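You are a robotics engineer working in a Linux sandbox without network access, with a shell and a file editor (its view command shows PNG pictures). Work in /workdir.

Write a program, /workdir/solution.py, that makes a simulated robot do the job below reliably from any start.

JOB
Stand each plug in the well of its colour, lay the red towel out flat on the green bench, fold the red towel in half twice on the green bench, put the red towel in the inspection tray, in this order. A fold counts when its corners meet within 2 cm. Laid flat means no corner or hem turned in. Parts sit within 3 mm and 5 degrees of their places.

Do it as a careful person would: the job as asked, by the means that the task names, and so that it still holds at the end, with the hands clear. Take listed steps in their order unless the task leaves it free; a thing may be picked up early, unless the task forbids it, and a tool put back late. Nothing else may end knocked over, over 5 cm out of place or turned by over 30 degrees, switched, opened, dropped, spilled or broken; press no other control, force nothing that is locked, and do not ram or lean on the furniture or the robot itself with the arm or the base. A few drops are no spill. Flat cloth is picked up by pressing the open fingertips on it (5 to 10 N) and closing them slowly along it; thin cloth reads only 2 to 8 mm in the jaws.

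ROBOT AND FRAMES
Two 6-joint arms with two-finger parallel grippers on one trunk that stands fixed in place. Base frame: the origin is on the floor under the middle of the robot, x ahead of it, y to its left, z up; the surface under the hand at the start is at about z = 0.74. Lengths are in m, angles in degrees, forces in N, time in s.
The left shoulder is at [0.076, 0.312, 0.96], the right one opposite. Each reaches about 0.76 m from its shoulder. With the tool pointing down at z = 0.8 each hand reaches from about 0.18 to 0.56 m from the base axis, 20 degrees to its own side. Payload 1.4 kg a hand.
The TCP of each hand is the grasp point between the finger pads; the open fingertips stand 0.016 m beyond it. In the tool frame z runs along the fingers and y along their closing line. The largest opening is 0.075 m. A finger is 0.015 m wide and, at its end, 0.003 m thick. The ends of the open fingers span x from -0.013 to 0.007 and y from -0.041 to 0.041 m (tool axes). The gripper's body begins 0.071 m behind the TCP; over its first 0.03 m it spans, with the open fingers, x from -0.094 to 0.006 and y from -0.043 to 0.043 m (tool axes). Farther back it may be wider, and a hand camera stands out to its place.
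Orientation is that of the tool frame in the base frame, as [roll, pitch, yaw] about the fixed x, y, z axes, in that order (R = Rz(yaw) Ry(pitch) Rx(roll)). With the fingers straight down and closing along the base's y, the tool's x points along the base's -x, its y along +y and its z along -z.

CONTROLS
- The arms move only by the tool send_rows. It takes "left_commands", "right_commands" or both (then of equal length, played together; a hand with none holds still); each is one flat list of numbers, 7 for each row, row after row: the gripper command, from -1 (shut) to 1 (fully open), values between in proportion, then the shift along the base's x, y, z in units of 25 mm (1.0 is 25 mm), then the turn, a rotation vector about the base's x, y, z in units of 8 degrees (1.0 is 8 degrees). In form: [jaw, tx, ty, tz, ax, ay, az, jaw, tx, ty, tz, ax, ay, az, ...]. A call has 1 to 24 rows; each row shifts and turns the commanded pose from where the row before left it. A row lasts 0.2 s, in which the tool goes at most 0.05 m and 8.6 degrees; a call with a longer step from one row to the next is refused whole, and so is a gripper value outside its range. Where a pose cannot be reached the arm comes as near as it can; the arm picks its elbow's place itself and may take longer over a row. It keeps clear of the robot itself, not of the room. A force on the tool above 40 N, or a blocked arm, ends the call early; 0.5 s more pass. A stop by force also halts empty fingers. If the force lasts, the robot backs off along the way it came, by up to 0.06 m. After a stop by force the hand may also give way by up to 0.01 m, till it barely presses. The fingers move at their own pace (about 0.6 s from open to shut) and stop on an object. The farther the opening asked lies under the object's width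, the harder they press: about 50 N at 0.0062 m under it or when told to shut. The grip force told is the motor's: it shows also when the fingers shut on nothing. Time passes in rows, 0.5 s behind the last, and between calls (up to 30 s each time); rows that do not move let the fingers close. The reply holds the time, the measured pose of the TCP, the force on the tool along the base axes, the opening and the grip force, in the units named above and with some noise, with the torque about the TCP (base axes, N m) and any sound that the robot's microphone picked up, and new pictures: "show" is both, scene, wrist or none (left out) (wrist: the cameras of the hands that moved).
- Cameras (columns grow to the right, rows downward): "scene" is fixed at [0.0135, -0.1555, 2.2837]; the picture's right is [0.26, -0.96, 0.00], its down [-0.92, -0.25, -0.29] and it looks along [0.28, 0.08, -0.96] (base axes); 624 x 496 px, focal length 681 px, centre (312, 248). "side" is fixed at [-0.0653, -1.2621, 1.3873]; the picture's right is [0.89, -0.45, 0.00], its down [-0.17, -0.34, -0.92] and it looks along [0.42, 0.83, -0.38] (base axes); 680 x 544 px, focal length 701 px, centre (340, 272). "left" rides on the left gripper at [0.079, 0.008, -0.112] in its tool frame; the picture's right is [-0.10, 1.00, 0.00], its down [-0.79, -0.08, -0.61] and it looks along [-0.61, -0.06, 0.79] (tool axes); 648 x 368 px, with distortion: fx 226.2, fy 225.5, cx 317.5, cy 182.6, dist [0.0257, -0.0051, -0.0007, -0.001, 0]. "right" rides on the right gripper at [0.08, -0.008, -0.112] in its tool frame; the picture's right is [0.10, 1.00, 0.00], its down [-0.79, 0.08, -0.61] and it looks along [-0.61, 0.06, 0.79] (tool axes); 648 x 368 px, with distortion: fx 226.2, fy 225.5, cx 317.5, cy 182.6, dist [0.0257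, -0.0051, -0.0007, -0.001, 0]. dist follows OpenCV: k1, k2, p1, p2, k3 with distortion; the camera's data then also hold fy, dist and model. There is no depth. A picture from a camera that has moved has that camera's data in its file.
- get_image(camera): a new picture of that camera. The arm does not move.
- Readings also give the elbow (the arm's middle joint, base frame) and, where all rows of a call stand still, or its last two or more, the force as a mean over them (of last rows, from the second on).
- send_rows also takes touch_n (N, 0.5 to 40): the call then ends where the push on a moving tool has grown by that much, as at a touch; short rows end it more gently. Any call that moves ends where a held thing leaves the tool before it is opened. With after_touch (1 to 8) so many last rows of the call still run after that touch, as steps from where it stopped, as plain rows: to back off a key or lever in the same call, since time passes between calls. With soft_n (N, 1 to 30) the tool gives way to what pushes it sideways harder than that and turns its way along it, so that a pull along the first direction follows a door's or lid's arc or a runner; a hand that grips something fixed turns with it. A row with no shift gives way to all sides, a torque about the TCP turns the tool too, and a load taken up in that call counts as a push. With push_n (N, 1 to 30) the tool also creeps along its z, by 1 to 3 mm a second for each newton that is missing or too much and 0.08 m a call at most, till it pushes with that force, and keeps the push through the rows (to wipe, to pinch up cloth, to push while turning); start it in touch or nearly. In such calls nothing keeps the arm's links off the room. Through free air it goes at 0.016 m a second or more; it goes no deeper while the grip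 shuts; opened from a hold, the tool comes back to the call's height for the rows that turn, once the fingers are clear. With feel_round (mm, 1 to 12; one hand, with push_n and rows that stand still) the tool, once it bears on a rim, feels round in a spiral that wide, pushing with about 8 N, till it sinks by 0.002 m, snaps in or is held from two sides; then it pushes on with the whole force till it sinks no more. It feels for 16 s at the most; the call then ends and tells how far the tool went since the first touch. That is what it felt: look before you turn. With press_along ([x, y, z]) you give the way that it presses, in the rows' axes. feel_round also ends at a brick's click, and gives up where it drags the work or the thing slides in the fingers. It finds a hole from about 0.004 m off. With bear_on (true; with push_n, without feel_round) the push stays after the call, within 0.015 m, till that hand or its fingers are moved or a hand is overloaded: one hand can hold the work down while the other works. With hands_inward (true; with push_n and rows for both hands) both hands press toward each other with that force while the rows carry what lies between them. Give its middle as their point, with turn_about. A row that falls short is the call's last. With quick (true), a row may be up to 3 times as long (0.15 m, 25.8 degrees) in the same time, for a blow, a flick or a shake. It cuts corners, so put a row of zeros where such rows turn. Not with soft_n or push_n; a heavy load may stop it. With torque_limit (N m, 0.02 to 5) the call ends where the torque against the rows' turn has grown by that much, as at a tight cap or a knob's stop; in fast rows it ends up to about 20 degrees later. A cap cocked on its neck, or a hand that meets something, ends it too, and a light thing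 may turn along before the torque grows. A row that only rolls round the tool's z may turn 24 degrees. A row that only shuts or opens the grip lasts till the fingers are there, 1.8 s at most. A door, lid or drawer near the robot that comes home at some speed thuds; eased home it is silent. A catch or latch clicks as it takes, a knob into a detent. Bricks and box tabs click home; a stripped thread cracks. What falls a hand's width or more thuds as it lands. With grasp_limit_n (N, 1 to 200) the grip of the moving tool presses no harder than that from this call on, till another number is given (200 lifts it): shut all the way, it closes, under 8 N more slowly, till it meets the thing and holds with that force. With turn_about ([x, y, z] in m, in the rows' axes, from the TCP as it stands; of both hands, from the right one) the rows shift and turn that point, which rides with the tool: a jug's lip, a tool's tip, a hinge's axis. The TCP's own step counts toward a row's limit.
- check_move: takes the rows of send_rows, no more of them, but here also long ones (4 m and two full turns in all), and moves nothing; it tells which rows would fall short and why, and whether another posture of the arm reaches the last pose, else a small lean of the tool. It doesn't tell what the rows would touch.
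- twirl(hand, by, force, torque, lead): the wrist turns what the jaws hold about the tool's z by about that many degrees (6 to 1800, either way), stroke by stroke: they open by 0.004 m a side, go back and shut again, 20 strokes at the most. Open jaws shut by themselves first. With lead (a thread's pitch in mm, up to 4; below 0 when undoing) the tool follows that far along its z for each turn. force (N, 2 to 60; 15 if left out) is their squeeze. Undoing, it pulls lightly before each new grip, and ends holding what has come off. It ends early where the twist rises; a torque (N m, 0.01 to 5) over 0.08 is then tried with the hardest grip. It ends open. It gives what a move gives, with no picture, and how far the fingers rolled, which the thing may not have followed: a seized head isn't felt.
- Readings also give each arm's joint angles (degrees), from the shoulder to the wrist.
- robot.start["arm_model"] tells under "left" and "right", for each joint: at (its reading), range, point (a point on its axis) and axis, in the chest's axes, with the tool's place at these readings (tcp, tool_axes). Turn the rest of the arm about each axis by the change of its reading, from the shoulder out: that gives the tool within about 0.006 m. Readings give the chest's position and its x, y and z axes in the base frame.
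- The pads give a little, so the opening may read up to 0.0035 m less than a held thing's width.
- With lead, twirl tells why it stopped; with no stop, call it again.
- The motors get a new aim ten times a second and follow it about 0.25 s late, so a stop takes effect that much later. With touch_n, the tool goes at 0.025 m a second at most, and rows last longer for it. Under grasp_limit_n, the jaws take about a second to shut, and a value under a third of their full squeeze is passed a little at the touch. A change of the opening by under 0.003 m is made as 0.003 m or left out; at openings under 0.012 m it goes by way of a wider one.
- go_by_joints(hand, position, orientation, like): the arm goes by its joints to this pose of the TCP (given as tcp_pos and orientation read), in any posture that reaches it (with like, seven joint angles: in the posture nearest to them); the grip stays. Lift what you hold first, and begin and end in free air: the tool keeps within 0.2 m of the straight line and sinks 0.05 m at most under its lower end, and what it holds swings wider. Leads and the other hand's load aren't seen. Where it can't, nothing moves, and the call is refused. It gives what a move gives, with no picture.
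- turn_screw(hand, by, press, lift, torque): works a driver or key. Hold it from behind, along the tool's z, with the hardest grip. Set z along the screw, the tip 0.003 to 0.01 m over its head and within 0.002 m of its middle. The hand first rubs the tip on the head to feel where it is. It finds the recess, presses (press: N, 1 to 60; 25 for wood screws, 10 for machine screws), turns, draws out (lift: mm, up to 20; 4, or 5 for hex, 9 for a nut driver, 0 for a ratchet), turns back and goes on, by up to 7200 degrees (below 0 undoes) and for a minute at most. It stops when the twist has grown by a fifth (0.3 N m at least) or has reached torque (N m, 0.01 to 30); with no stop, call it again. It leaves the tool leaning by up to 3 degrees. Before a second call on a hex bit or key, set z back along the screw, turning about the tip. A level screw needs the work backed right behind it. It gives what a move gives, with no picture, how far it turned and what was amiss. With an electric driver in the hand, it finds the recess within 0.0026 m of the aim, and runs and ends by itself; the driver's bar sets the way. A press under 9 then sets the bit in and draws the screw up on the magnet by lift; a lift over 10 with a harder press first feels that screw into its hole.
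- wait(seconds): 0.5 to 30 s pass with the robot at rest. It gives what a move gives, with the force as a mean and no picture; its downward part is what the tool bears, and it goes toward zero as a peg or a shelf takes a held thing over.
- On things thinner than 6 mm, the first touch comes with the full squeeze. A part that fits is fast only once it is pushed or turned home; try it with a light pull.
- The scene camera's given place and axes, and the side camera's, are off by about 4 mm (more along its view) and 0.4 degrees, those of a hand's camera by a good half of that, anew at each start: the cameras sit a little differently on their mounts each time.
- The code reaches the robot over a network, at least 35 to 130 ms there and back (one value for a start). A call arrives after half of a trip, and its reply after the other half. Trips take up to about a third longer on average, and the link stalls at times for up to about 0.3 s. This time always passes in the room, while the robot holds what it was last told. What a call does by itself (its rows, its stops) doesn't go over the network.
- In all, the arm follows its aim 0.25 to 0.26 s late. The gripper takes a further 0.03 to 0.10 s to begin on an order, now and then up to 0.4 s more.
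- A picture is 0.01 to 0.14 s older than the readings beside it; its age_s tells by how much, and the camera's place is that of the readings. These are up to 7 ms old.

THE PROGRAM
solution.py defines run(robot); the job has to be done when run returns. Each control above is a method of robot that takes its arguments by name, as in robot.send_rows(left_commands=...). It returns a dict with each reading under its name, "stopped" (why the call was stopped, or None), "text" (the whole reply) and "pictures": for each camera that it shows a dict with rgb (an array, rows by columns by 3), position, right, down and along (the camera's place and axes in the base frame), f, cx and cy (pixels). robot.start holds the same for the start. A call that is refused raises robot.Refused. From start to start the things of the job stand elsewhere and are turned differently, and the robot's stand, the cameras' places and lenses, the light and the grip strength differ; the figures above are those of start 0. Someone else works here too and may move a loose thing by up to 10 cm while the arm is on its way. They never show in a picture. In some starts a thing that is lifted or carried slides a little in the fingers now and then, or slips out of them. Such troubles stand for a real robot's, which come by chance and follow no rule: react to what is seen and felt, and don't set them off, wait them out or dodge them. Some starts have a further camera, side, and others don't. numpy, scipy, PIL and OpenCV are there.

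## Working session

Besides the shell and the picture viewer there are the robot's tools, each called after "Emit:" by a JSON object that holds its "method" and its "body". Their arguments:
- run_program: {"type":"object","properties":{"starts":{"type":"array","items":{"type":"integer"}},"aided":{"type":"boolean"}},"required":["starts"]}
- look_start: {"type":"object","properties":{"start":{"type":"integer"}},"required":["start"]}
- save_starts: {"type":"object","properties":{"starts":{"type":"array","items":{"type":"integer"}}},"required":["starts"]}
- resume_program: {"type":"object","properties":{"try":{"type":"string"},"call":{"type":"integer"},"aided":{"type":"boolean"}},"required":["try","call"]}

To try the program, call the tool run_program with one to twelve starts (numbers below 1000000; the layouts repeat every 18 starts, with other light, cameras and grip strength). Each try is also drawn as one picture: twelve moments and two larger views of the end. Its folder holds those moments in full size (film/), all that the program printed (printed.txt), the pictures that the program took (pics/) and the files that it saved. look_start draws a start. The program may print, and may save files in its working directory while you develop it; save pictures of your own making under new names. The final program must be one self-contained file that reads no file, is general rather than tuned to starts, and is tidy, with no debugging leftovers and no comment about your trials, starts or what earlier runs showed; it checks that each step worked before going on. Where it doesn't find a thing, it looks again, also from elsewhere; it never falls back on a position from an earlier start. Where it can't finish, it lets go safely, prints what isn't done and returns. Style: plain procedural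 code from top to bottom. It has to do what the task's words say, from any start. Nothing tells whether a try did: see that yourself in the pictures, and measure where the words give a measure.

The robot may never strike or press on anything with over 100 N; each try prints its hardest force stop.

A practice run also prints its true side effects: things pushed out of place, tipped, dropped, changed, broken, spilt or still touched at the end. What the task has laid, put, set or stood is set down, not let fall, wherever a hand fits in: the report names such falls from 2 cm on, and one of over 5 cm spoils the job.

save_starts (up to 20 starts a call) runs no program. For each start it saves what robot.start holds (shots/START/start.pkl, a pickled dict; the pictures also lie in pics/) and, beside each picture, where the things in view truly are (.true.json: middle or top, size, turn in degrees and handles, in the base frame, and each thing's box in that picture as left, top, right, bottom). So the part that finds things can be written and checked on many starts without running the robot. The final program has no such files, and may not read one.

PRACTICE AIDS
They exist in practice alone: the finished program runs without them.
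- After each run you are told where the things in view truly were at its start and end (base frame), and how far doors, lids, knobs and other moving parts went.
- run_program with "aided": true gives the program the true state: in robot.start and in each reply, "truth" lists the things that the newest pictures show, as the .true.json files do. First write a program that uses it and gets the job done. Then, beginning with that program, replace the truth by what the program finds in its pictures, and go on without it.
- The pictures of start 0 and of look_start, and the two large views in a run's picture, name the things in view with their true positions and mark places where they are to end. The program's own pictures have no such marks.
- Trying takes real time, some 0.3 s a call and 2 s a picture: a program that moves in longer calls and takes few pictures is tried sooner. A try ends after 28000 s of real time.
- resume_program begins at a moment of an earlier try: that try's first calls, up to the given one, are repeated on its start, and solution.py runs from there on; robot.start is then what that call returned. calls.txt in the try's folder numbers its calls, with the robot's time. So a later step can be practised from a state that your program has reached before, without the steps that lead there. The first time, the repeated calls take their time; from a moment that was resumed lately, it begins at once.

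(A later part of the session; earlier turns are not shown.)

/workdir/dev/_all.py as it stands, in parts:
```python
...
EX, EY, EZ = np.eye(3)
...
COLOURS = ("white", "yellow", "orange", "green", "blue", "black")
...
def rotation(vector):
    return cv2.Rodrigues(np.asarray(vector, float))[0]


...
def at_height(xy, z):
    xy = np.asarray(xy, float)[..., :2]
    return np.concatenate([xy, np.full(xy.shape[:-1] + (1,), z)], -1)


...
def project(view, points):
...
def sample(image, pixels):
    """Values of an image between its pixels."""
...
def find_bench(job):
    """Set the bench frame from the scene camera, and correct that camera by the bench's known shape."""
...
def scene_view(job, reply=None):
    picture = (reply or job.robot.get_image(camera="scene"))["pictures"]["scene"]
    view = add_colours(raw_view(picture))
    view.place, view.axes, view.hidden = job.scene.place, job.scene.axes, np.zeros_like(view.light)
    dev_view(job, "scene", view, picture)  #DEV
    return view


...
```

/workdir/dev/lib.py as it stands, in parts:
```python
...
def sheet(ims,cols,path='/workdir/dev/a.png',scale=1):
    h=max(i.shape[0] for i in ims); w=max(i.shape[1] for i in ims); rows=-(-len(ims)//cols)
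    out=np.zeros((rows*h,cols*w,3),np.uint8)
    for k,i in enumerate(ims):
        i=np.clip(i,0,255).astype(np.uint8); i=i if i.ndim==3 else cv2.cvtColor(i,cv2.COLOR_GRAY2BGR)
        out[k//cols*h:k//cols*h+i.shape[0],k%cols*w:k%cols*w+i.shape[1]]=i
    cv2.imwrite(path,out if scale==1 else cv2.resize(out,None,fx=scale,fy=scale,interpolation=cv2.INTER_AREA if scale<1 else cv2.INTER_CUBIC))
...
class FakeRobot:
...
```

View /workdir/dev/a.png

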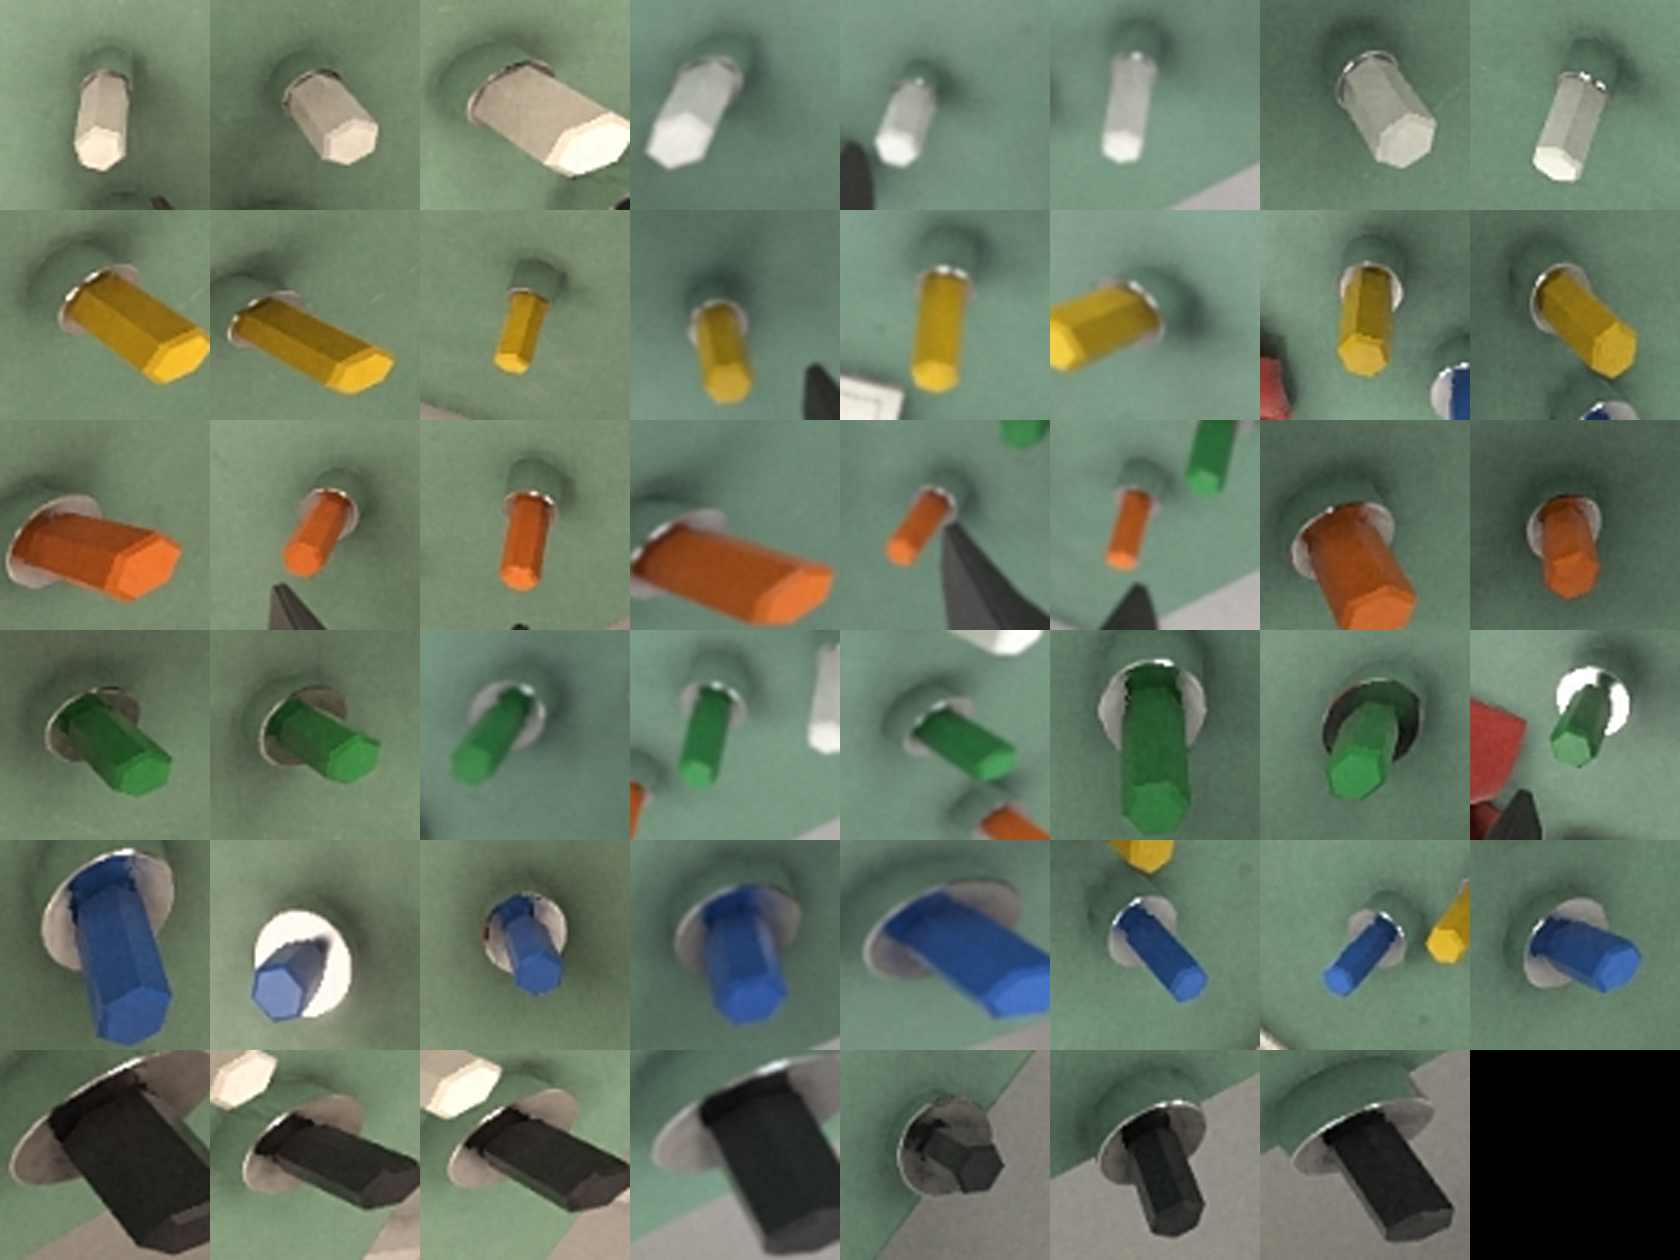

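```bash
cd /workdir/dev; cat > t11.py << 'EOF'
from lib import *
tiles=[]; S={c:[] for c in COLOURS}
for st in range(18):
    d=pickle.load(open(f'../shots/{st}/start.pkl','rb')); tr=json.load(open(f'../shots/{st}/pics/000_scene.true.json'))['things']
    b=[t for t in tr if t['name']=='green bench'][0]
    job=Record(robot=FakeRobot(d['pictures'])); find_bench(job); v=scene_view(job); L=np.median(v.light[v.bench>0.6])
    for c in COLOURS:
        P=(np.array([t for t in tr if t['name'].startswith(c+' set')][0]['centre'])-b['top'])@rotation(EZ*np.radians(b['yaw']+90))
        u=project(v,at_height(P,0.052)); col=sample(v.soft,u); S[c].append(np.r_[col/col.sum(),col.mean()/L])
        x,y=np.round(u).astype(int); tiles.append(cv2.resize(v.rgb[y-12:y+13,x-12:x+13,::-1],None,fx=4,fy=4,interpolation=cv2.INTER_CUBIC))
for c in COLOURS: print(c,np.min(S[c],0),np.median(S[c],0),np.max(S[c],0))
sheet([tiles[s*6+k] for k in range(6) for s in range(18)],18)
EOF
python3 t11.py
```

```text
white [0.321 0.329 0.328 1.718] [0.333 0.336 0.331 1.818] [0.336 0.339 0.341 1.944]
yellow [0.438 0.376 0.119 0.818] [0.465 0.395 0.144 1.236] [0.476 0.407 0.186 1.355]
orange [0.499 0.3   0.149 0.993] [0.533 0.304 0.162 1.07 ] [0.549 0.31  0.191 1.162]
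green [0.232 0.393 0.283 0.706] [0.237 0.475 0.289 0.799] [0.294 0.483 0.313 1.081]
blue [0.176 0.299 0.394 0.896] [0.192 0.304 0.506 0.954] [0.286 0.32  0.525 1.556]
black [0.314 0.225 0.204 0.336] [0.327 0.335 0.338 0.468] [0.571 0.35  0.344 0.747]
```

View /workdir/dev/a.png

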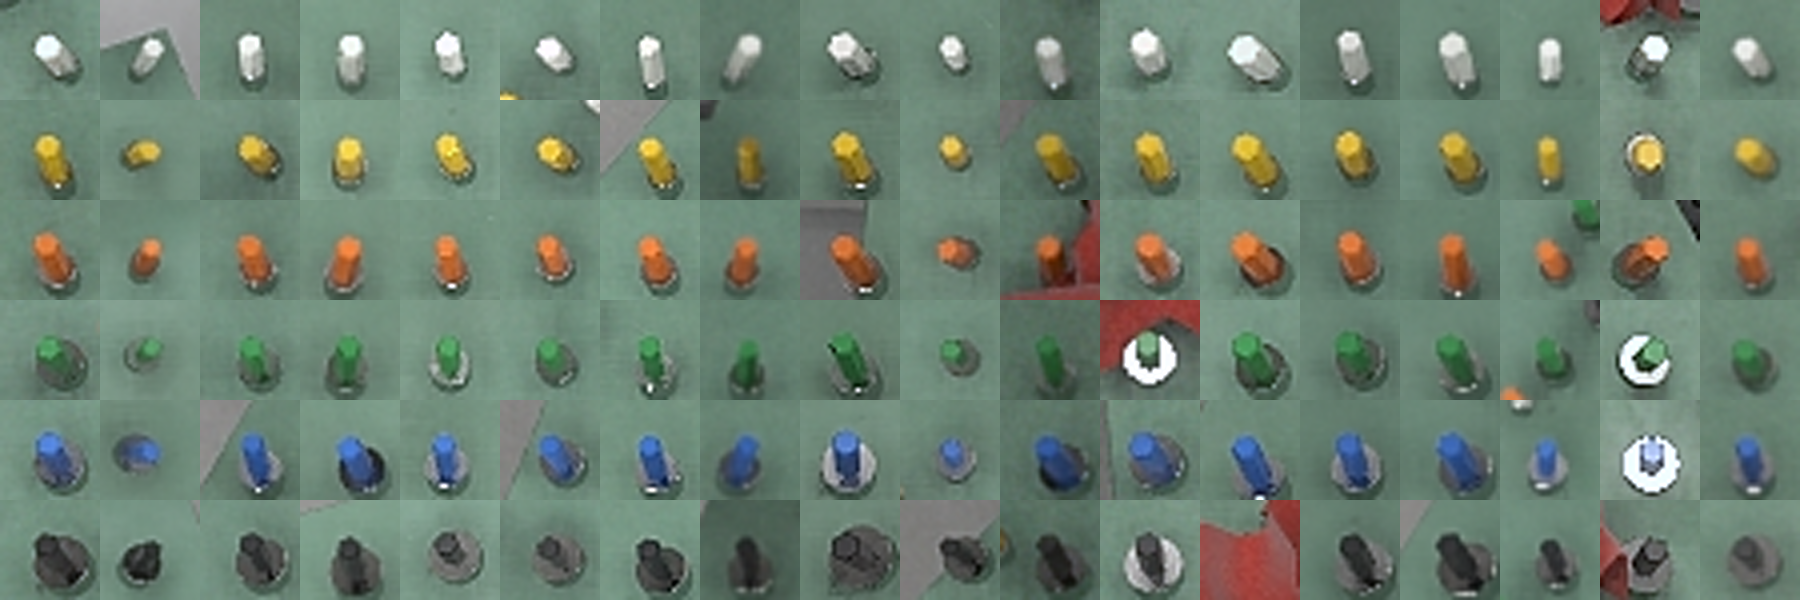

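```bash
cd /workdir; wc -l src/*.py dev/*.py; cat src/00_head.py src/10_geometry.py src/20_arm.py
```

```text
    50 src/00_head.py
   126 src/10_geometry.py
    97 src/20_arm.py
   181 src/30_views.py
   190 src/40_motion.py
   177 src/50_calibrate.py
   866 dev/_all.py
    83 dev/base0.py
    45 dev/devtools.py
    16 dev/exp_cal.py
    26 dev/exp_t1.py
    67 dev/fit0.py
    55 dev/fit1.py
    39 dev/fit2.py
    21 dev/lib.py
    15 dev/t1.py
    18 dev/t10.py
    12 dev/t11.py
    16 dev/t2.py
    13 dev/t3.py
    11 dev/t4.py
    14 dev/t5.py
    10 dev/t6.py
    19 dev/t7.py
    29 dev/t8.py
     5 dev/t9.py
  2201 total
"""Stand six plugs in their wells, then flatten a towel, fold it twice and lay it in the tray.

All places are kept in the bench frame: origin in the middle of the bench top, x away from
the robot, y to its left, z up. Lengths are in m.
"""
import itertools
from types import SimpleNamespace as Record

import cv2
import numpy as np
from scipy import ndimage
from scipy.optimize import least_squares

EX, EY, EZ = np.eye(3)
HANDS = ("left", "right")

# The things of the job.
BENCH_Z = 0.74
BENCH_HALF = np.array([0.35, 0.46])
RACK_TOP = 0.026
RACK_HALF = np.array([0.0386, 0.120])
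WELL_AHEAD = 0.007
WELL_PITCH = 0.0395
WELL_PLAY = 0.0007
TRAY_FLOOR = 0.004
TRAY_AHEAD = 0.160
TRAY_HALF = 0.119
COLOURS = ("white", "yellow", "orange", "green", "blue", "black")
FOOT_RADIUS = {colour: 0.009 + 0.0015 * i for i, colour in enumerate(COLOURS)}
FOOT_TOP = 0.020
PLUG_TOP = 0.056
HANDLE_RADIUS = 0.0065
TOWEL_SIDE = 0.30

# The robot.
ARM_BASE = {"left": np.array([0.06, 0.3, 0.96]), "right": np.array([0.06, -0.3, 0.96])}
SHOULDER_OUT, UPPER_ARM, FOREARM, WRIST = 0.02, 0.264, 0.2523, 0.074
FOREARM_BEND = np.radians(13.76)
TCP_FROM_WRIST = np.array([0.044, 0.0, 0.1665])
JOINT_RANGE = np.radians([[-148, 148], [-88, 118], [22, 175], [-88, 88], [-88, 88], [-118, 118]])
FULL_OPEN = 0.075
TIP = 0.016

# The map of the bench: x down the rows, y along the columns.
CELL = 0.002
MAP_HALF = BENCH_HALF + 0.10


class Trouble(Exception):
    """A step of the job could not be done."""


# ---------------------------------------------------------------- geometry

def unit(v):
    v = np.asarray(v, float)
    return v / np.maximum(np.linalg.norm(v, axis=-1, keepdims=True), 1e-12)


def length(v):
    return np.linalg.norm(v, axis=-1)


def rotation(vector):
    return cv2.Rodrigues(np.asarray(vector, float))[0]


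def rotation_vector(matrix):
    return cv2.Rodrigues(np.ascontiguousarray(matrix))[0].ravel()


def at_height(xy, z):
    xy = np.asarray(xy, float)[..., :2]
    return np.concatenate([xy, np.full(xy.shape[:-1] + (1,), z)], -1)


def heading(v):
    return np.arctan2(v[1], v[0])


def direction(angle):
    return np.array([np.cos(angle), np.sin(angle), 0.0])


def tool_axes(yaw, lean=0.0, toward=None):
    """Fingers down with the camera behind them as seen along yaw, then leant so that
    the fingers point toward a heading (by default toward yaw)."""
    toward = yaw if toward is None else toward
    return rotation(np.cross(direction(toward), EZ) * lean) @ rotation(EZ * yaw) @ np.diag([-1.0, 1.0, -1.0])


def project(view, points):
    local = (np.asarray(points, float) - view.place) @ view.axes
    x, y = np.moveaxis(local[..., :2] / np.maximum(local[..., 2:], 1e-4), -1, 0)
    k1, k2, p1, p2, k3 = view.dist
    r2 = np.minimum(x * x + y * y, 4.0)
    gain = 1 + k1 * r2 + k2 * r2 ** 2 + k3 * r2 ** 3
    bent = [x * gain + 2 * p1 * x * y + p2 * (r2 + 2 * x * x), y * gain + p1 * (r2 + 2 * y * y) + 2 * p2 * x * y]
    return np.stack(bent, -1) * view.focal + view.centre


def rays(view, pixels):
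    pixels = np.asarray(pixels, float)
    lens = np.array([[view.focal[0], 0, view.centre[0]], [0, view.focal[1], view.centre[1]], [0, 0, 1]])
    flat = cv2.undistortPoints(pixels.reshape(-1, 1, 2), lens, view.dist).reshape(pixels.shape)
    return unit(at_height(flat, 1.0) @ view.axes.T)


def on_plane(view, pixels, z=0.0):
    ray = rays(view, pixels)
    return view.place + ray * ((z - view.place[2]) / np.minimum(ray[..., 2:], -1e-3))


def in_picture(view, pixels, border=1):
    height, width = view.rgb.shape[:2]
    return np.all((pixels >= border) & (pixels <= np.array([width, height]) - 1 - border), -1)


def sample(image, pixels):
    """Values of an image between its pixels."""
    pixels = np.asarray(pixels, np.float32)
    flat = pixels.reshape(-1, 2)
    flat = np.vstack([flat, np.zeros((-len(flat) % 256, 2), np.float32)]).reshape(-1, 256, 2)
    values = cv2.remap(image.astype(np.float32, copy=False), flat, None, cv2.INTER_LINEAR,
                       borderMode=cv2.BORDER_REPLICATE)
    return values.reshape((-1,) + image.shape[2:])[:pixels.size // 2].reshape(pixels.shape[:-1] + image.shape[2:])


def nudged(view, change):
    """The view with its camera shifted by change[:3] and turned by change[3:]."""
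    return Record(**{**vars(view), "place": view.place + change[:3], "axes": rotation(change[3:]) @ view.axes})


def map_points(z=0.0):
    x, y = (np.arange(-half, half, CELL) + CELL / 2 for half in MAP_HALF)
    return at_height(np.stack(np.meshgrid(x, y, indexing="ij"), -1), z)


def map_place(cells):
    return (np.asarray(cells, float) + 0.5) * CELL - MAP_HALF


def map_value(chart, points):
    cells = (np.asarray(points, float)[..., :2] + MAP_HALF) / CELL - 0.5
    return sample(chart, cells[..., ::-1])


def top_view(view, image, z=0.0):
    """An image of this view, laid out on the map at height z; zero where the view ends."""
    pixels = project(view, map_points(z)).astype(np.float32)
    return cv2.remap(image.astype(np.float32), pixels, None, cv2.INTER_LINEAR)


def blobs(mask):
    """The connected parts of a mask, largest first."""
    count, labels, stats, _ = cv2.connectedComponentsWithStats(mask.astype(np.uint8))
    order = 1 + np.argsort(-stats[1:, cv2.CC_STAT_AREA])
    return [labels == i for i in order[:12]]


def disc(radius):
    return cv2.getStructuringElement(cv2.MORPH_ELLIPSE, (2 * radius + 1, 2 * radius + 1))


def grown(mask, radius):
    return cv2.dilate(mask.astype(np.uint8), disc(radius)) > 0


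def shrunk(mask, radius):
    return cv2.erode(mask.astype(np.uint8), disc(radius)) > 0


def bounding_rectangle(points):
    """Middle, short and long side, and the heading of the short side."""
    middle, (a, b), angle = cv2.minAreaRect(np.asarray(points, np.float32)[:, :2] * 1000)
    return np.array(middle) / 1000, min(a, b) / 1000, max(a, b) / 1000, np.radians(angle + (0 if a < b else 90))


# ---------------------------------------------------------------- the arm and its errors

def chain(hand, q):
    """TCP, tool axes, and the places of shoulder, elbow and the two wrist joints, in the base frame."""
    axes = rotation(EZ * q[0])
    shoulder = ARM_BASE[hand] + SHOULDER_OUT * axes[:, 0]
    along = lambda angle: np.sin(angle) * axes[:, 0] + np.cos(angle) * EZ
    elbow = shoulder + UPPER_ARM * along(q[1])
    wrist = elbow + FOREARM * along(q[1] + q[2] - FOREARM_BEND)
    cuff = wrist + WRIST * along(q[1] + q[2] + q[3])
    tool = axes @ rotation(EY * (q[1] + q[2] + q[3])) @ rotation(EX * q[4]) @ rotation(EZ * q[5])
    return cuff + tool @ TCP_FROM_WRIST, tool, np.array([shoulder, elbow, wrist, cuff])


def joints_for(hand, place, axes):
    """Joint angles for a pose in the base frame; the elbow's is far out of range if the pose is too far."""
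    cuff = place - axes @ TCP_FROM_WRIST - ARM_BASE[hand]
    turn = heading(cuff)
    local = rotation(-EZ * turn) @ axes
    pitch = np.arctan2(local[0, 2], local[2, 2]) % (2 * np.pi)
    out = length(cuff[:2]) - SHOULDER_OUT - WRIST * np.sin(pitch)
    up = cuff[2] - WRIST * np.cos(pitch)
    cosine = (out ** 2 + up ** 2 - UPPER_ARM ** 2 - FOREARM ** 2) / (2 * UPPER_ARM * FOREARM)
    bend = np.arccos(np.clip(cosine, -1, 1)) - 3 * max(cosine - 1, 0)
    lift = np.arctan2(out, up) - np.arctan2(FOREARM * np.sin(bend), UPPER_ARM + FOREARM * np.cos(bend))
    return np.array([turn, lift, bend + FOREARM_BEND, pitch - lift - bend - FOREARM_BEND,
                     -np.arcsin(np.clip(local[1, 2], -1, 1)), np.arctan2(local[1, 0], local[1, 1])])


def read_pose(reply, hand):
    roll, pitch, yaw = np.radians(reply[hand + "_orientation"])
    return np.array(reply[hand + "_tcp_pos"]), rotation(EZ * yaw) @ rotation(EY * pitch) @ rotation(EX * roll)


def read_joints(job, hand):
    return joints_for(hand, *read_pose(job.reply, hand))


def joint_errors(q, errors):
    """Offsets of the six joints, with the sag of the three that carry the arm."""
    hand_load = 0.2 * np.sin(q[1] + q[2] + q[3])
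    elbow_load = 0.8 * np.sin(q[1] + q[2] - FOREARM_BEND) + hand_load
    loads = np.array([1.2 * np.sin(q[1]) + elbow_load, elbow_load, hand_load])
    return errors[:6] + np.r_[0, errors[6:9] * loads, 0, 0]


def true_pose(job, hand, q, errors=None):
    """Where the tool really is on the bench when the motors read q."""
    errors = job.arms[hand].errors if errors is None else errors
    place, axes, _ = chain(hand, q + joint_errors(q, errors))
    return (place + errors[9:12] - job.origin) @ job.frame, job.frame.T @ axes


def motor_joints(job, hand, place, axes):
    """What the motors must read for the tool to be really at this pose."""
    errors = job.arms[hand].errors
    q = joints_for(hand, job.frame @ place + job.origin - errors[9:12], job.frame @ axes)
    return q - joint_errors(q, errors)


def pose(job, hand):
    return true_pose(job, hand, read_joints(job, hand))


def slack(q):
    """Degrees left to the nearest end of a joint's range."""
    return np.degrees(np.minimum(q - JOINT_RANGE[:, 0], JOINT_RANGE[:, 1] - q).min())


def reach(job, hand, place, axes):
    return slack(motor_joints(job, hand, np.asarray(place, float), axes))


def arm_base(job, hand):
    return (ARM_BASE[hand] - job.origin) @ job.frame


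def camera_pose(job, hand, q, errors):
    """Place and axes of a hand's camera; the last six errors are those of its mount."""
    place, axes = true_pose(job, hand, q, errors)
    arm = job.arms[hand]
    return place + axes @ (arm.mount_place + errors[12:15]), axes @ rotation(errors[15:18]) @ arm.mount_axes


def new_arm(start, hand):
    place, axes = read_pose(start, hand)
    view = raw_view(start["pictures"][hand])
    spread = np.r_[np.radians([0.8, 0.7, 0.7, 3.5, 2.0, 2.0, 0.4, 0.4, 0.4]), [0.008] * 3, [0.002] * 3, [0.005] * 3]
    # The readings are about right at the fingertips, so a joint's offset comes with a shift that offsets it.
    link = np.eye(18)
    usual = np.radians([0, 25, 95, 55, 0, 0])
    for i in range(6):
        link[9:12, i] = (chain(hand, usual)[0] - chain(hand, usual + 1e-4 * np.eye(6)[i])[0]) / 1e-4
    return Record(errors=np.zeros(18), doubt=link @ np.diag(spread ** 2) @ link.T, opening=start[hand + "_grip_width"],
                  mount_place=axes.T @ (view.place - place), mount_axes=axes.T @ view.axes)
```

```bash
cd /workdir; cat src/30_views.py src/40_motion.py
```

```text
# ---------------------------------------------------------------- pictures and the fixed things in them

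def raw_view(picture):
    rgb = np.asarray(picture["rgb"], np.float32)
    return Record(rgb=rgb, place=np.array(picture["position"], float),
                  axes=np.stack([picture["right"], picture["down"], picture["along"]], 1).astype(float),
                  focal=np.array([picture["f"], picture.get("fy", picture["f"])]),
                  centre=np.array([picture["cx"], picture["cy"]]),
                  dist=np.array(picture.get("dist", np.zeros(5)), float))


def add_colours(view):
    """Take the colour cast out by the greys in the picture, and add maps of the colours that matter."""
    some = view.rgb[::4, ::4].reshape(-1, 3)
    some = some[(some.min(1) > 25) & (some.max(1) < 245)]
    shares = some / some.mean(1, keepdims=True)
    cast = np.ones(3)
    for width in (0.14, 0.09, 0.06):
        grey = length(shares - cast) < width
        cast = np.median(shares[grey], 0) if grey.sum() > 50 else cast
    view.rgb = (view.rgb / cast).astype(np.float32)
    view.soft = cv2.GaussianBlur(view.rgb, (0, 0), 0.7)
    red, green, blue = np.moveaxis(view.soft, -1, 0)
    view.light = (red + green + blue) / 3
    total = 3 * view.light + 30
    view.bench = np.clip(np.minimum(green - red, 1.6 * (green - blue)) / total / 0.09, -0.3, 1.2)
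    view.wood = np.clip(np.minimum(red - blue, 1.6 * (green - blue)) / total / 0.13, -0.3, 1.2)
    view.red = (red - green - np.abs(green - blue)) / total / 0.25
    return view


def rectangle_edges(half, count):
    """Points on the sides of a rectangle about the origin, and the way inward at each."""
    points, inward = [], []
    for axis, sign in itertools.product((0, 1), (-1, 1)):
        n = max(4, int(count * half[1 - axis] / half.sum() / 2))
        side = np.zeros((n, 3))
        side[:, axis] = sign * half[axis]
        side[:, 1 - axis] = np.linspace(-0.94, 0.94, n) * half[1 - axis]
        points.append(side)
        inward.append(np.tile(-sign * np.eye(3)[axis], (n, 1)))
    return np.vstack(points), np.vstack(inward)


def bench_edges():
    points, inward = rectangle_edges(BENCH_HALF, 260)
    return Record(points=points, inward=inward, colour="bench")


def in_rack(rack, points):
    """From the frame of the wooden rack of wells (its middle and heading) to the bench frame."""
    return np.asarray(points, float) @ rotation(EZ * rack[2]).T + [rack[0], rack[1], 0.0]


def well_place(rack, colour):
    return in_rack(rack, [WELL_AHEAD, (2.5 - COLOURS.index(colour)) * WELL_PITCH, 0.0])


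def rack_edges(rack):
    points, inward = rectangle_edges(RACK_HALF, 90)
    return Record(points=in_rack(rack, points + RACK_TOP * EZ), inward=inward @ rotation(EZ * rack[2]).T, colour="wood")


def well_edges(rack, colours):
    ring = np.array([direction(angle) for angle in np.arange(16) * np.pi / 8])
    points = [well_place(rack, c) + ring * (FOOT_RADIUS[c] + WELL_PLAY) + (RACK_TOP - 0.001) * EZ for c in colours]
    return Record(points=np.reshape(points, (-1, 3)), inward=np.tile(ring, (len(colours), 1)), colour="well")


def edge_pixels(view, edges):
    """Which of the edge points are in view, their pixels, and the way inward in the picture."""
    pixels = project(view, edges.points)
    seen = in_picture(view, pixels, 3) & (unit(edges.points - view.place) @ view.axes[:, 2] > 0.45)
    along = project(view, edges.points + 0.001 * np.cross(edges.inward, EZ)) - pixels
    across = unit(along[:, ::-1] * [-1, 1])
    across *= np.sign(np.sum(across * (project(view, edges.points + 0.001 * edges.inward) - pixels), 1))[:, None]
    return np.flatnonzero(seen), pixels[seen], across[seen]


def find_edges(view, edges, span):
    """Search across each edge, span pixels either way. Returns the indices, pixels and normals of the finds."""
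    index, pixels, across = edge_pixels(view, edges)
    if len(index) == 0:
        return index, pixels, across
    steps = np.arange(-span - 2, span + 2.1, 0.5)
    lines = pixels[:, None] + steps[None, :, None] * across[:, None]
    if edges.colour == "well":
        light = sample(view.light, lines)
        rise = (light[:, 8:] - light[:, :-8]) / (light[:, 8:] + 10) * (sample(view.wood, lines)[:, 8:] > 0.5) * 1.5
    else:
        colour = sample(getattr(view, edges.colour), lines)
        rise = colour[:, 8:] - np.maximum(colour[:, :-8], 0)
    usable = in_picture(view, lines) & (sample(view.hidden, lines) < 0.5)
    rise = rise * (usable[:, 8:] & usable[:, :-8])
    best = np.argmax(rise - 0.1 * np.abs(steps[4:-4]) / max(span, 4), 1)
    rows = np.arange(len(best))
    found = rise[rows, best] > 0.4
    near = best[:, None] + np.arange(9)
    slope = length(np.gradient(sample(view.soft, lines), axis=1))[rows[:, None], near]
    weight = np.maximum(slope - 0.5 * slope.max(1, keepdims=True), 0) + 1e-9
    offset = (weight * steps[near]).sum(1) / weight.sum(1)
    return index[found], (pixels + offset[:, None] * across)[found], across[found]


def fit_edges(view_of, edges_of, doubt, spans, start=None):
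    """Fit parameters (expected to be zero within the covariance doubt) so that model edges meet those in a picture.
    Returns them, their new covariance, and how many points agree."""
    values = np.zeros(len(doubt)) if start is None else start
    whiten = np.linalg.cholesky(np.linalg.inv(doubt)).T
    for span in spans:
        finds = [find_edges(view_of(values), edges, span) if span < 6 or edges.colour != "well" else None
                 for edges in edges_of(values)]
        scale = max(0.6, span / 7)

        def misses(trial):
            view = view_of(trial)
            return np.concatenate([np.sum((project(view, edges.points[find[0]]) - find[1]) * find[2], 1)
                                   for edges, find in zip(edges_of(trial), finds) if find is not None])

        for _ in range(5):
            miss = misses(values)
            slopes = np.stack([(misses(values + 1e-5 * step) - miss) / 1e-5 for step in np.eye(len(values))], 1)
            weight = 1 / (1 + (miss / scale) ** 2) / (2 * scale)
            system = np.vstack([slopes * weight[:, None], whiten])
            values = values - np.linalg.lstsq(system, np.r_[miss * weight, whiten @ values], rcond=None)[0]
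    return values, np.linalg.inv(system.T @ system), int(np.sum(np.abs(misses(values)) < 1.0))


def find_bench(job):
    """Set the bench frame from the scene camera, and correct that camera by the bench's known shape."""
    view = add_colours(raw_view(job.robot.get_image(camera="scene")["pictures"]["scene"]))
    view.hidden = np.zeros_like(view.light)
    parts = blobs(grown(shrunk(view.bench > 0.5, 1), 1))
    if not parts:
        return False
    green = sum(part for part in parts if part.sum() > 0.02 * parts[0].sum()) > 0
    middle, short, long, yaw = bounding_rectangle(on_plane(view, np.argwhere(green)[:, ::-1], BENCH_Z))
    if max(abs(short - 2 * BENCH_HALF[0]), abs(long - 2 * BENCH_HALF[1])) > 0.08:
        return False
    yaw += np.pi * (direction(yaw)[:2] @ middle < 0)

    def from_bench(change):
        origin, frame = at_height(middle + change[:2], BENCH_Z), rotation(EZ * (yaw + change[2]))
        moved = nudged(view, change[3:])
        moved.place, moved.axes = (moved.place - origin) @ frame, frame.T @ moved.axes
        return moved

    doubt = np.diag(np.array([0.03, 0.03, 0.05, 0.004, 0.004, 0.012, 0.006, 0.006, 0.006]) ** 2)
    change, _, agreeing = fit_edges(from_bench, lambda _: [bench_edges()], doubt, (16, 8, 4, 2.5))
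    job.origin, job.frame = at_height(middle + change[:2], BENCH_Z), rotation(EZ * (yaw + change[2]))
    job.scene = from_bench(change)
    return agreeing > 90


def scene_view(job, reply=None):
    picture = (reply or job.robot.get_image(camera="scene"))["pictures"]["scene"]
    view = add_colours(raw_view(picture))
    view.place, view.axes, view.hidden = job.scene.place, job.scene.axes, np.zeros_like(view.light)
    dev_view(job, "scene", view, picture)  #DEV
    return view


def find_rack(view):
    """Middle and heading of the wooden rack of wells, which lies across the near end of the tray; or None."""
    wood = top_view(view, view.wood, RACK_TOP) > 0.55
    wood &= np.all(np.abs(map_points()[..., :2]) < BENCH_HALF, -1)
    for part in blobs(shrunk(grown(wood, 2), 2)):
        middle, short, long, yaw = bounding_rectangle(map_place(np.argwhere(part)))
        if abs(short - 2 * RACK_HALF[0]) > 0.025 or abs(long - 2 * RACK_HALF[1]) > 0.025:
            continue
        probe = [project(view, at_height(middle, 0.0) + side * TRAY_AHEAD * direction(yaw)) for side in (1, -1)]
        floor = [abs(sample(view.bench, pixel)) + 2 * np.any(np.abs(on_plane(view, pixel)[:2]) > BENCH_HALF)
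                 for pixel in probe]
        guess = np.r_[middle, yaw + np.pi * (floor[1] < floor[0])]
        change, _, agreeing = fit_edges(lambda _: view, lambda change: [rack_edges(guess + change)],
                                        np.diag([0.01, 0.01, 0.08]) ** 2, (5, 3, 2))
        if agreeing > 35:
            return guess + change
    return None


# ---------------------------------------------------------------- moving

def finger_corners(opening, side):
    """Corners of a hull round one finger, in the tool frame."""
    levels = ((TIP, -0.010, 0.003), (-0.064, -0.094, 0.027))
    return np.array([[x, side * (opening / 2 + y), z] for z, back, thick in levels
                     for x in (back, 0.006) for y in (0.0, thick)])


def arm_balls(job, hand, q, opening=FULL_OPEN):
    """Middles and radii of balls that cover the hand and the arm, in the bench frame."""
    place, axes, (shoulder, elbow, wrist, cuff) = chain(hand, q)
    half = opening / 2
    tool = np.array([[-0.002, side * (half + 0.002), 0.008, 0.009] for side in (-1, 1)]
                    + [[-0.018, side * (half + 0.006), -0.022, 0.022] for side in (-1, 1)]
                    + [[x, side * (half + 0.010), -0.056, 0.020] for side in (-1, 1) for x in (-0.008, -0.044, -0.078)]
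                    + [[-0.044, 0, -0.085, 0.056], [-0.044, 0, -0.140, 0.036], [0.030, 0, -0.125, 0.020],
                       [0.085, 0, -0.117, 0.028]])
    links = [cuff, (cuff + wrist) / 2, *np.linspace(wrist, elbow, 6), *np.linspace(elbow, shoulder, 5)[1:]]
    middles = np.vstack([place + tool[:, :3] @ axes.T, links])
    return (middles - job.origin) @ job.frame, np.r_[tool[:, 3], 0.045, 0.06, [0.045] * 5, 0.06, [0.045] * 4]


def box_distance(points, low, high):
    return length(np.maximum(np.maximum(low - points, points - high), 0))


def fixed_distance(job, points):
    """Distance of points from the robot's own stand and from the leaflet."""
    in_base = points @ job.frame.T + job.origin
    distance = np.minimum(box_distance(in_base, [-0.12, -0.425, 0.80], [0.148, 0.425, 0.865]),
                          box_distance(in_base, [-0.14, -0.05, 0.0], [-0.02, 0.05, 2.0]))
    if job.leaflet is not None:
        local = (points - job.leaflet.foot) @ job.leaflet.axes
        distance = np.minimum(distance, box_distance(local, [0, -job.leaflet.half, -0.2], [0.3, job.leaflet.half, 0.315]))
    return distance


def room(job, hand, q, opening=FULL_OPEN, other=None):
    """Least gap between this arm and the stand, the leaflet and the other arm."""
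    middles, radii = arm_balls(job, hand, q, opening)
    gap = (fixed_distance(job, middles) - radii)[:-2].min()
    if other is not None:
        gap = min(gap, (length(middles[:, None] - other[0]) - radii[:, None] - other[1]).min())
    return gap


def other_hand(hand):
    return HANDS[1 - HANDS.index(hand)]


def other_balls(job, hand):
    return arm_balls(job, other_hand(hand), read_joints(job, other_hand(hand)))


def send(job, rows, **options):
    """Play rows (by hand) in calls of 24 at most, until one is stopped."""
    count = len(next(iter(rows.values())))
    show = options.pop("show", None)
    for first in range(0, count, 24):
        commands = {hand + "_commands": np.ravel(steps[first:first + 24]).tolist() for hand, steps in rows.items()}
        last = {"show": show} if show and first + 24 >= count else {}
        job.reply = job.robot.send_rows(**commands, **options, **last)
        if job.reply["stopped"]:
            return False
    return True


def jaw(job, hand):
    return float(np.clip(2 * job.arms[hand].opening / FULL_OPEN - 1, -1, 1))


def follow(job, paths, speed=0.15, rest=0, **options):
    """Lead hands through poses of the motors (base frame) in straight lines, in step with each other."""
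    rows = {hand: [] for hand in paths}
    here = {hand: read_pose(job.reply, hand) for hand in paths}
    for goals in zip(*paths.values()):
        goals = dict(zip(paths, goals))
        steps = {hand: np.r_[(goals[hand][0] - here[hand][0]) / 0.025,
                             np.degrees(rotation_vector(goals[hand][1] @ here[hand][1].T)) / 8] for hand in paths}
        count = max(1, *(int(np.ceil(max(length(step[:3]) / (8 * speed), length(step[3:]) / min(1.0, 8 * speed))))
                         for step in steps.values()))
        for hand in paths:
            rows[hand] += [[jaw(job, hand), *steps[hand] / count]] * count
        here = goals
    for hand in paths:
        rows[hand] += [[jaw(job, hand), 0, 0, 0, 0, 0, 0]] * rest
    return send(job, rows, **options)


def move(job, paths, **options):
    """Lead hands through true poses (bench frame) in straight lines."""
    return follow(job, {hand: [chain(hand, motor_joints(job, hand, np.asarray(place, float), axes))[:2]
                               for place, axes in path] for hand, path in paths.items()}, **options)


def shift(job, hand, by, **options):
    place, axes = read_pose(job.reply, hand)
    return follow(job, {hand: [(place + job.frame @ by, axes)]}, **options)


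def set_jaws(job, hands, opening, rows=1, **options):
    """Open or shut the jaws of one hand or of several, over so many rows."""
    steps = {}
    for hand in [hands] if isinstance(hands, str) else hands:
        before = 2 * job.reply[hand + "_grip_width"] / FULL_OPEN - 1
        job.arms[hand].opening = opening
        steps[hand] = [[value, 0, 0, 0, 0, 0, 0] for value in np.linspace(min(before, 1), jaw(job, hand), rows + 1)[1:]]
    return send(job, steps, **options)


def joint_path(job, hand, goal, height):
    """Joint angles from here to the goal with the fingertips at least so high, clear of everything; or None."""
    here, other = read_joints(job, hand), other_balls(job, hand)
    opening = job.reply[hand + "_grip_width"]

    def raised(q, by):
        place, axes, _ = chain(hand, q)
        return joints_for(hand, place + by * EZ, axes)

    def tip_height(q):
        return chain(hand, q)[0][2] - TIP - job.origin[2]

    wanted = min(0.015, room(job, hand, here, opening, other) - 0.003, room(job, hand, goal, opening, other) - 0.003)
    lowest = min(height, tip_height(here), tip_height(goal)) - 0.01
    folded = lambda q: np.r_[q[0], FOLDED[1:5], q[5]]
    for stops in ([], [raised((here + goal) / 2, 0.05)], [raised(here, 0.06), raised(goal, 0.06)],
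                  [folded((here + goal) / 2)], [folded(here), folded(goal)]):
        stops = [here, *stops, goal]
        path = []
        for a, b in zip(stops, stops[1:]):
            turn = np.degrees(max(np.abs(b - a).max(), length(rotation_vector(chain(hand, b)[1] @ chain(hand, a)[1].T))))
            path += list(np.linspace(a, b, 2 + int(max(turn / 7.5, length(chain(hand, b)[0] - chain(hand, a)[0]) / 0.036)))[1:])
        if all(slack(q) > min(0, slack(here)) and tip_height(q) > lowest and room(job, hand, q, opening, other) > wanted
               for q in path):
            return path
    return None


def swing(job, hand, goal, height=0.10, **options):
    """Go through free air to these joint angles."""
    path = joint_path(job, hand, goal, height)
    if path is None:
        park(job, other_hand(hand), away=True)
        path = joint_path(job, hand, goal, height)
    if path is None:
        raise Trouble("the %s arm has no clear way" % hand)
    return follow(job, {hand: [chain(hand, q)[:2] for q in path]}, **{"speed": 0.22, **options})


def travel(job, hand, place, axes, height=0.10, **options):
    """Go to a pose by way of free air: up, across and down."""
    here, held = pose(job, hand)
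    if here[2] - TIP < height - 0.01:
        move(job, {hand: [(at_height(here, height + TIP), held)]})
    if place[2] - TIP >= height - 0.01:
        return swing(job, hand, motor_joints(job, hand, place, axes), height, **options)
    swing(job, hand, motor_joints(job, hand, at_height(place, height + TIP), axes), height)
    return move(job, {hand: [(place, axes)]}, **options)


FOLDED = np.radians([0, -28, 118, 82, 0, 0])


def covered_share(job, hand, q, points):
    """The share of these points that the arm would hide from the scene camera."""
    middles, radii = arm_balls(job, hand, q)
    sights = unit(points - job.scene.place)
    off = length(np.cross(sights[:, None], middles - job.scene.place))
    return np.mean(np.any(off < radii + 0.015, 1))


def park(job, hand, keep_in_view=None, away=False):
    """Fold the arm out of the way of the other one, or out of the scene camera's sight of some points."""
    here = read_joints(job, hand)
    if keep_in_view is not None and covered_share(job, hand, here, keep_in_view) == 0:
        return
    outward = 1 if hand == "left" else -1
    choices = [np.r_[np.radians(turn) * outward, FOLDED[1:]] for turn in ([75] if away else range(-60, 111, 15))]
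    cost = lambda q: abs(q[0] - here[0]) + (0 if away else 100 * covered_share(job, hand, q, keep_in_view))
    place, axes = pose(job, hand)
    if place[2] < 0.10:
        move(job, {hand: [(at_height(place, 0.11), axes)]})
    for q in sorted(choices, key=cost):
        path = joint_path(job, hand, q, 0.10)
        if path is not None:
            follow(job, {hand: [chain(hand, step)[:2] for step in path]}, speed=0.22)
            return
```

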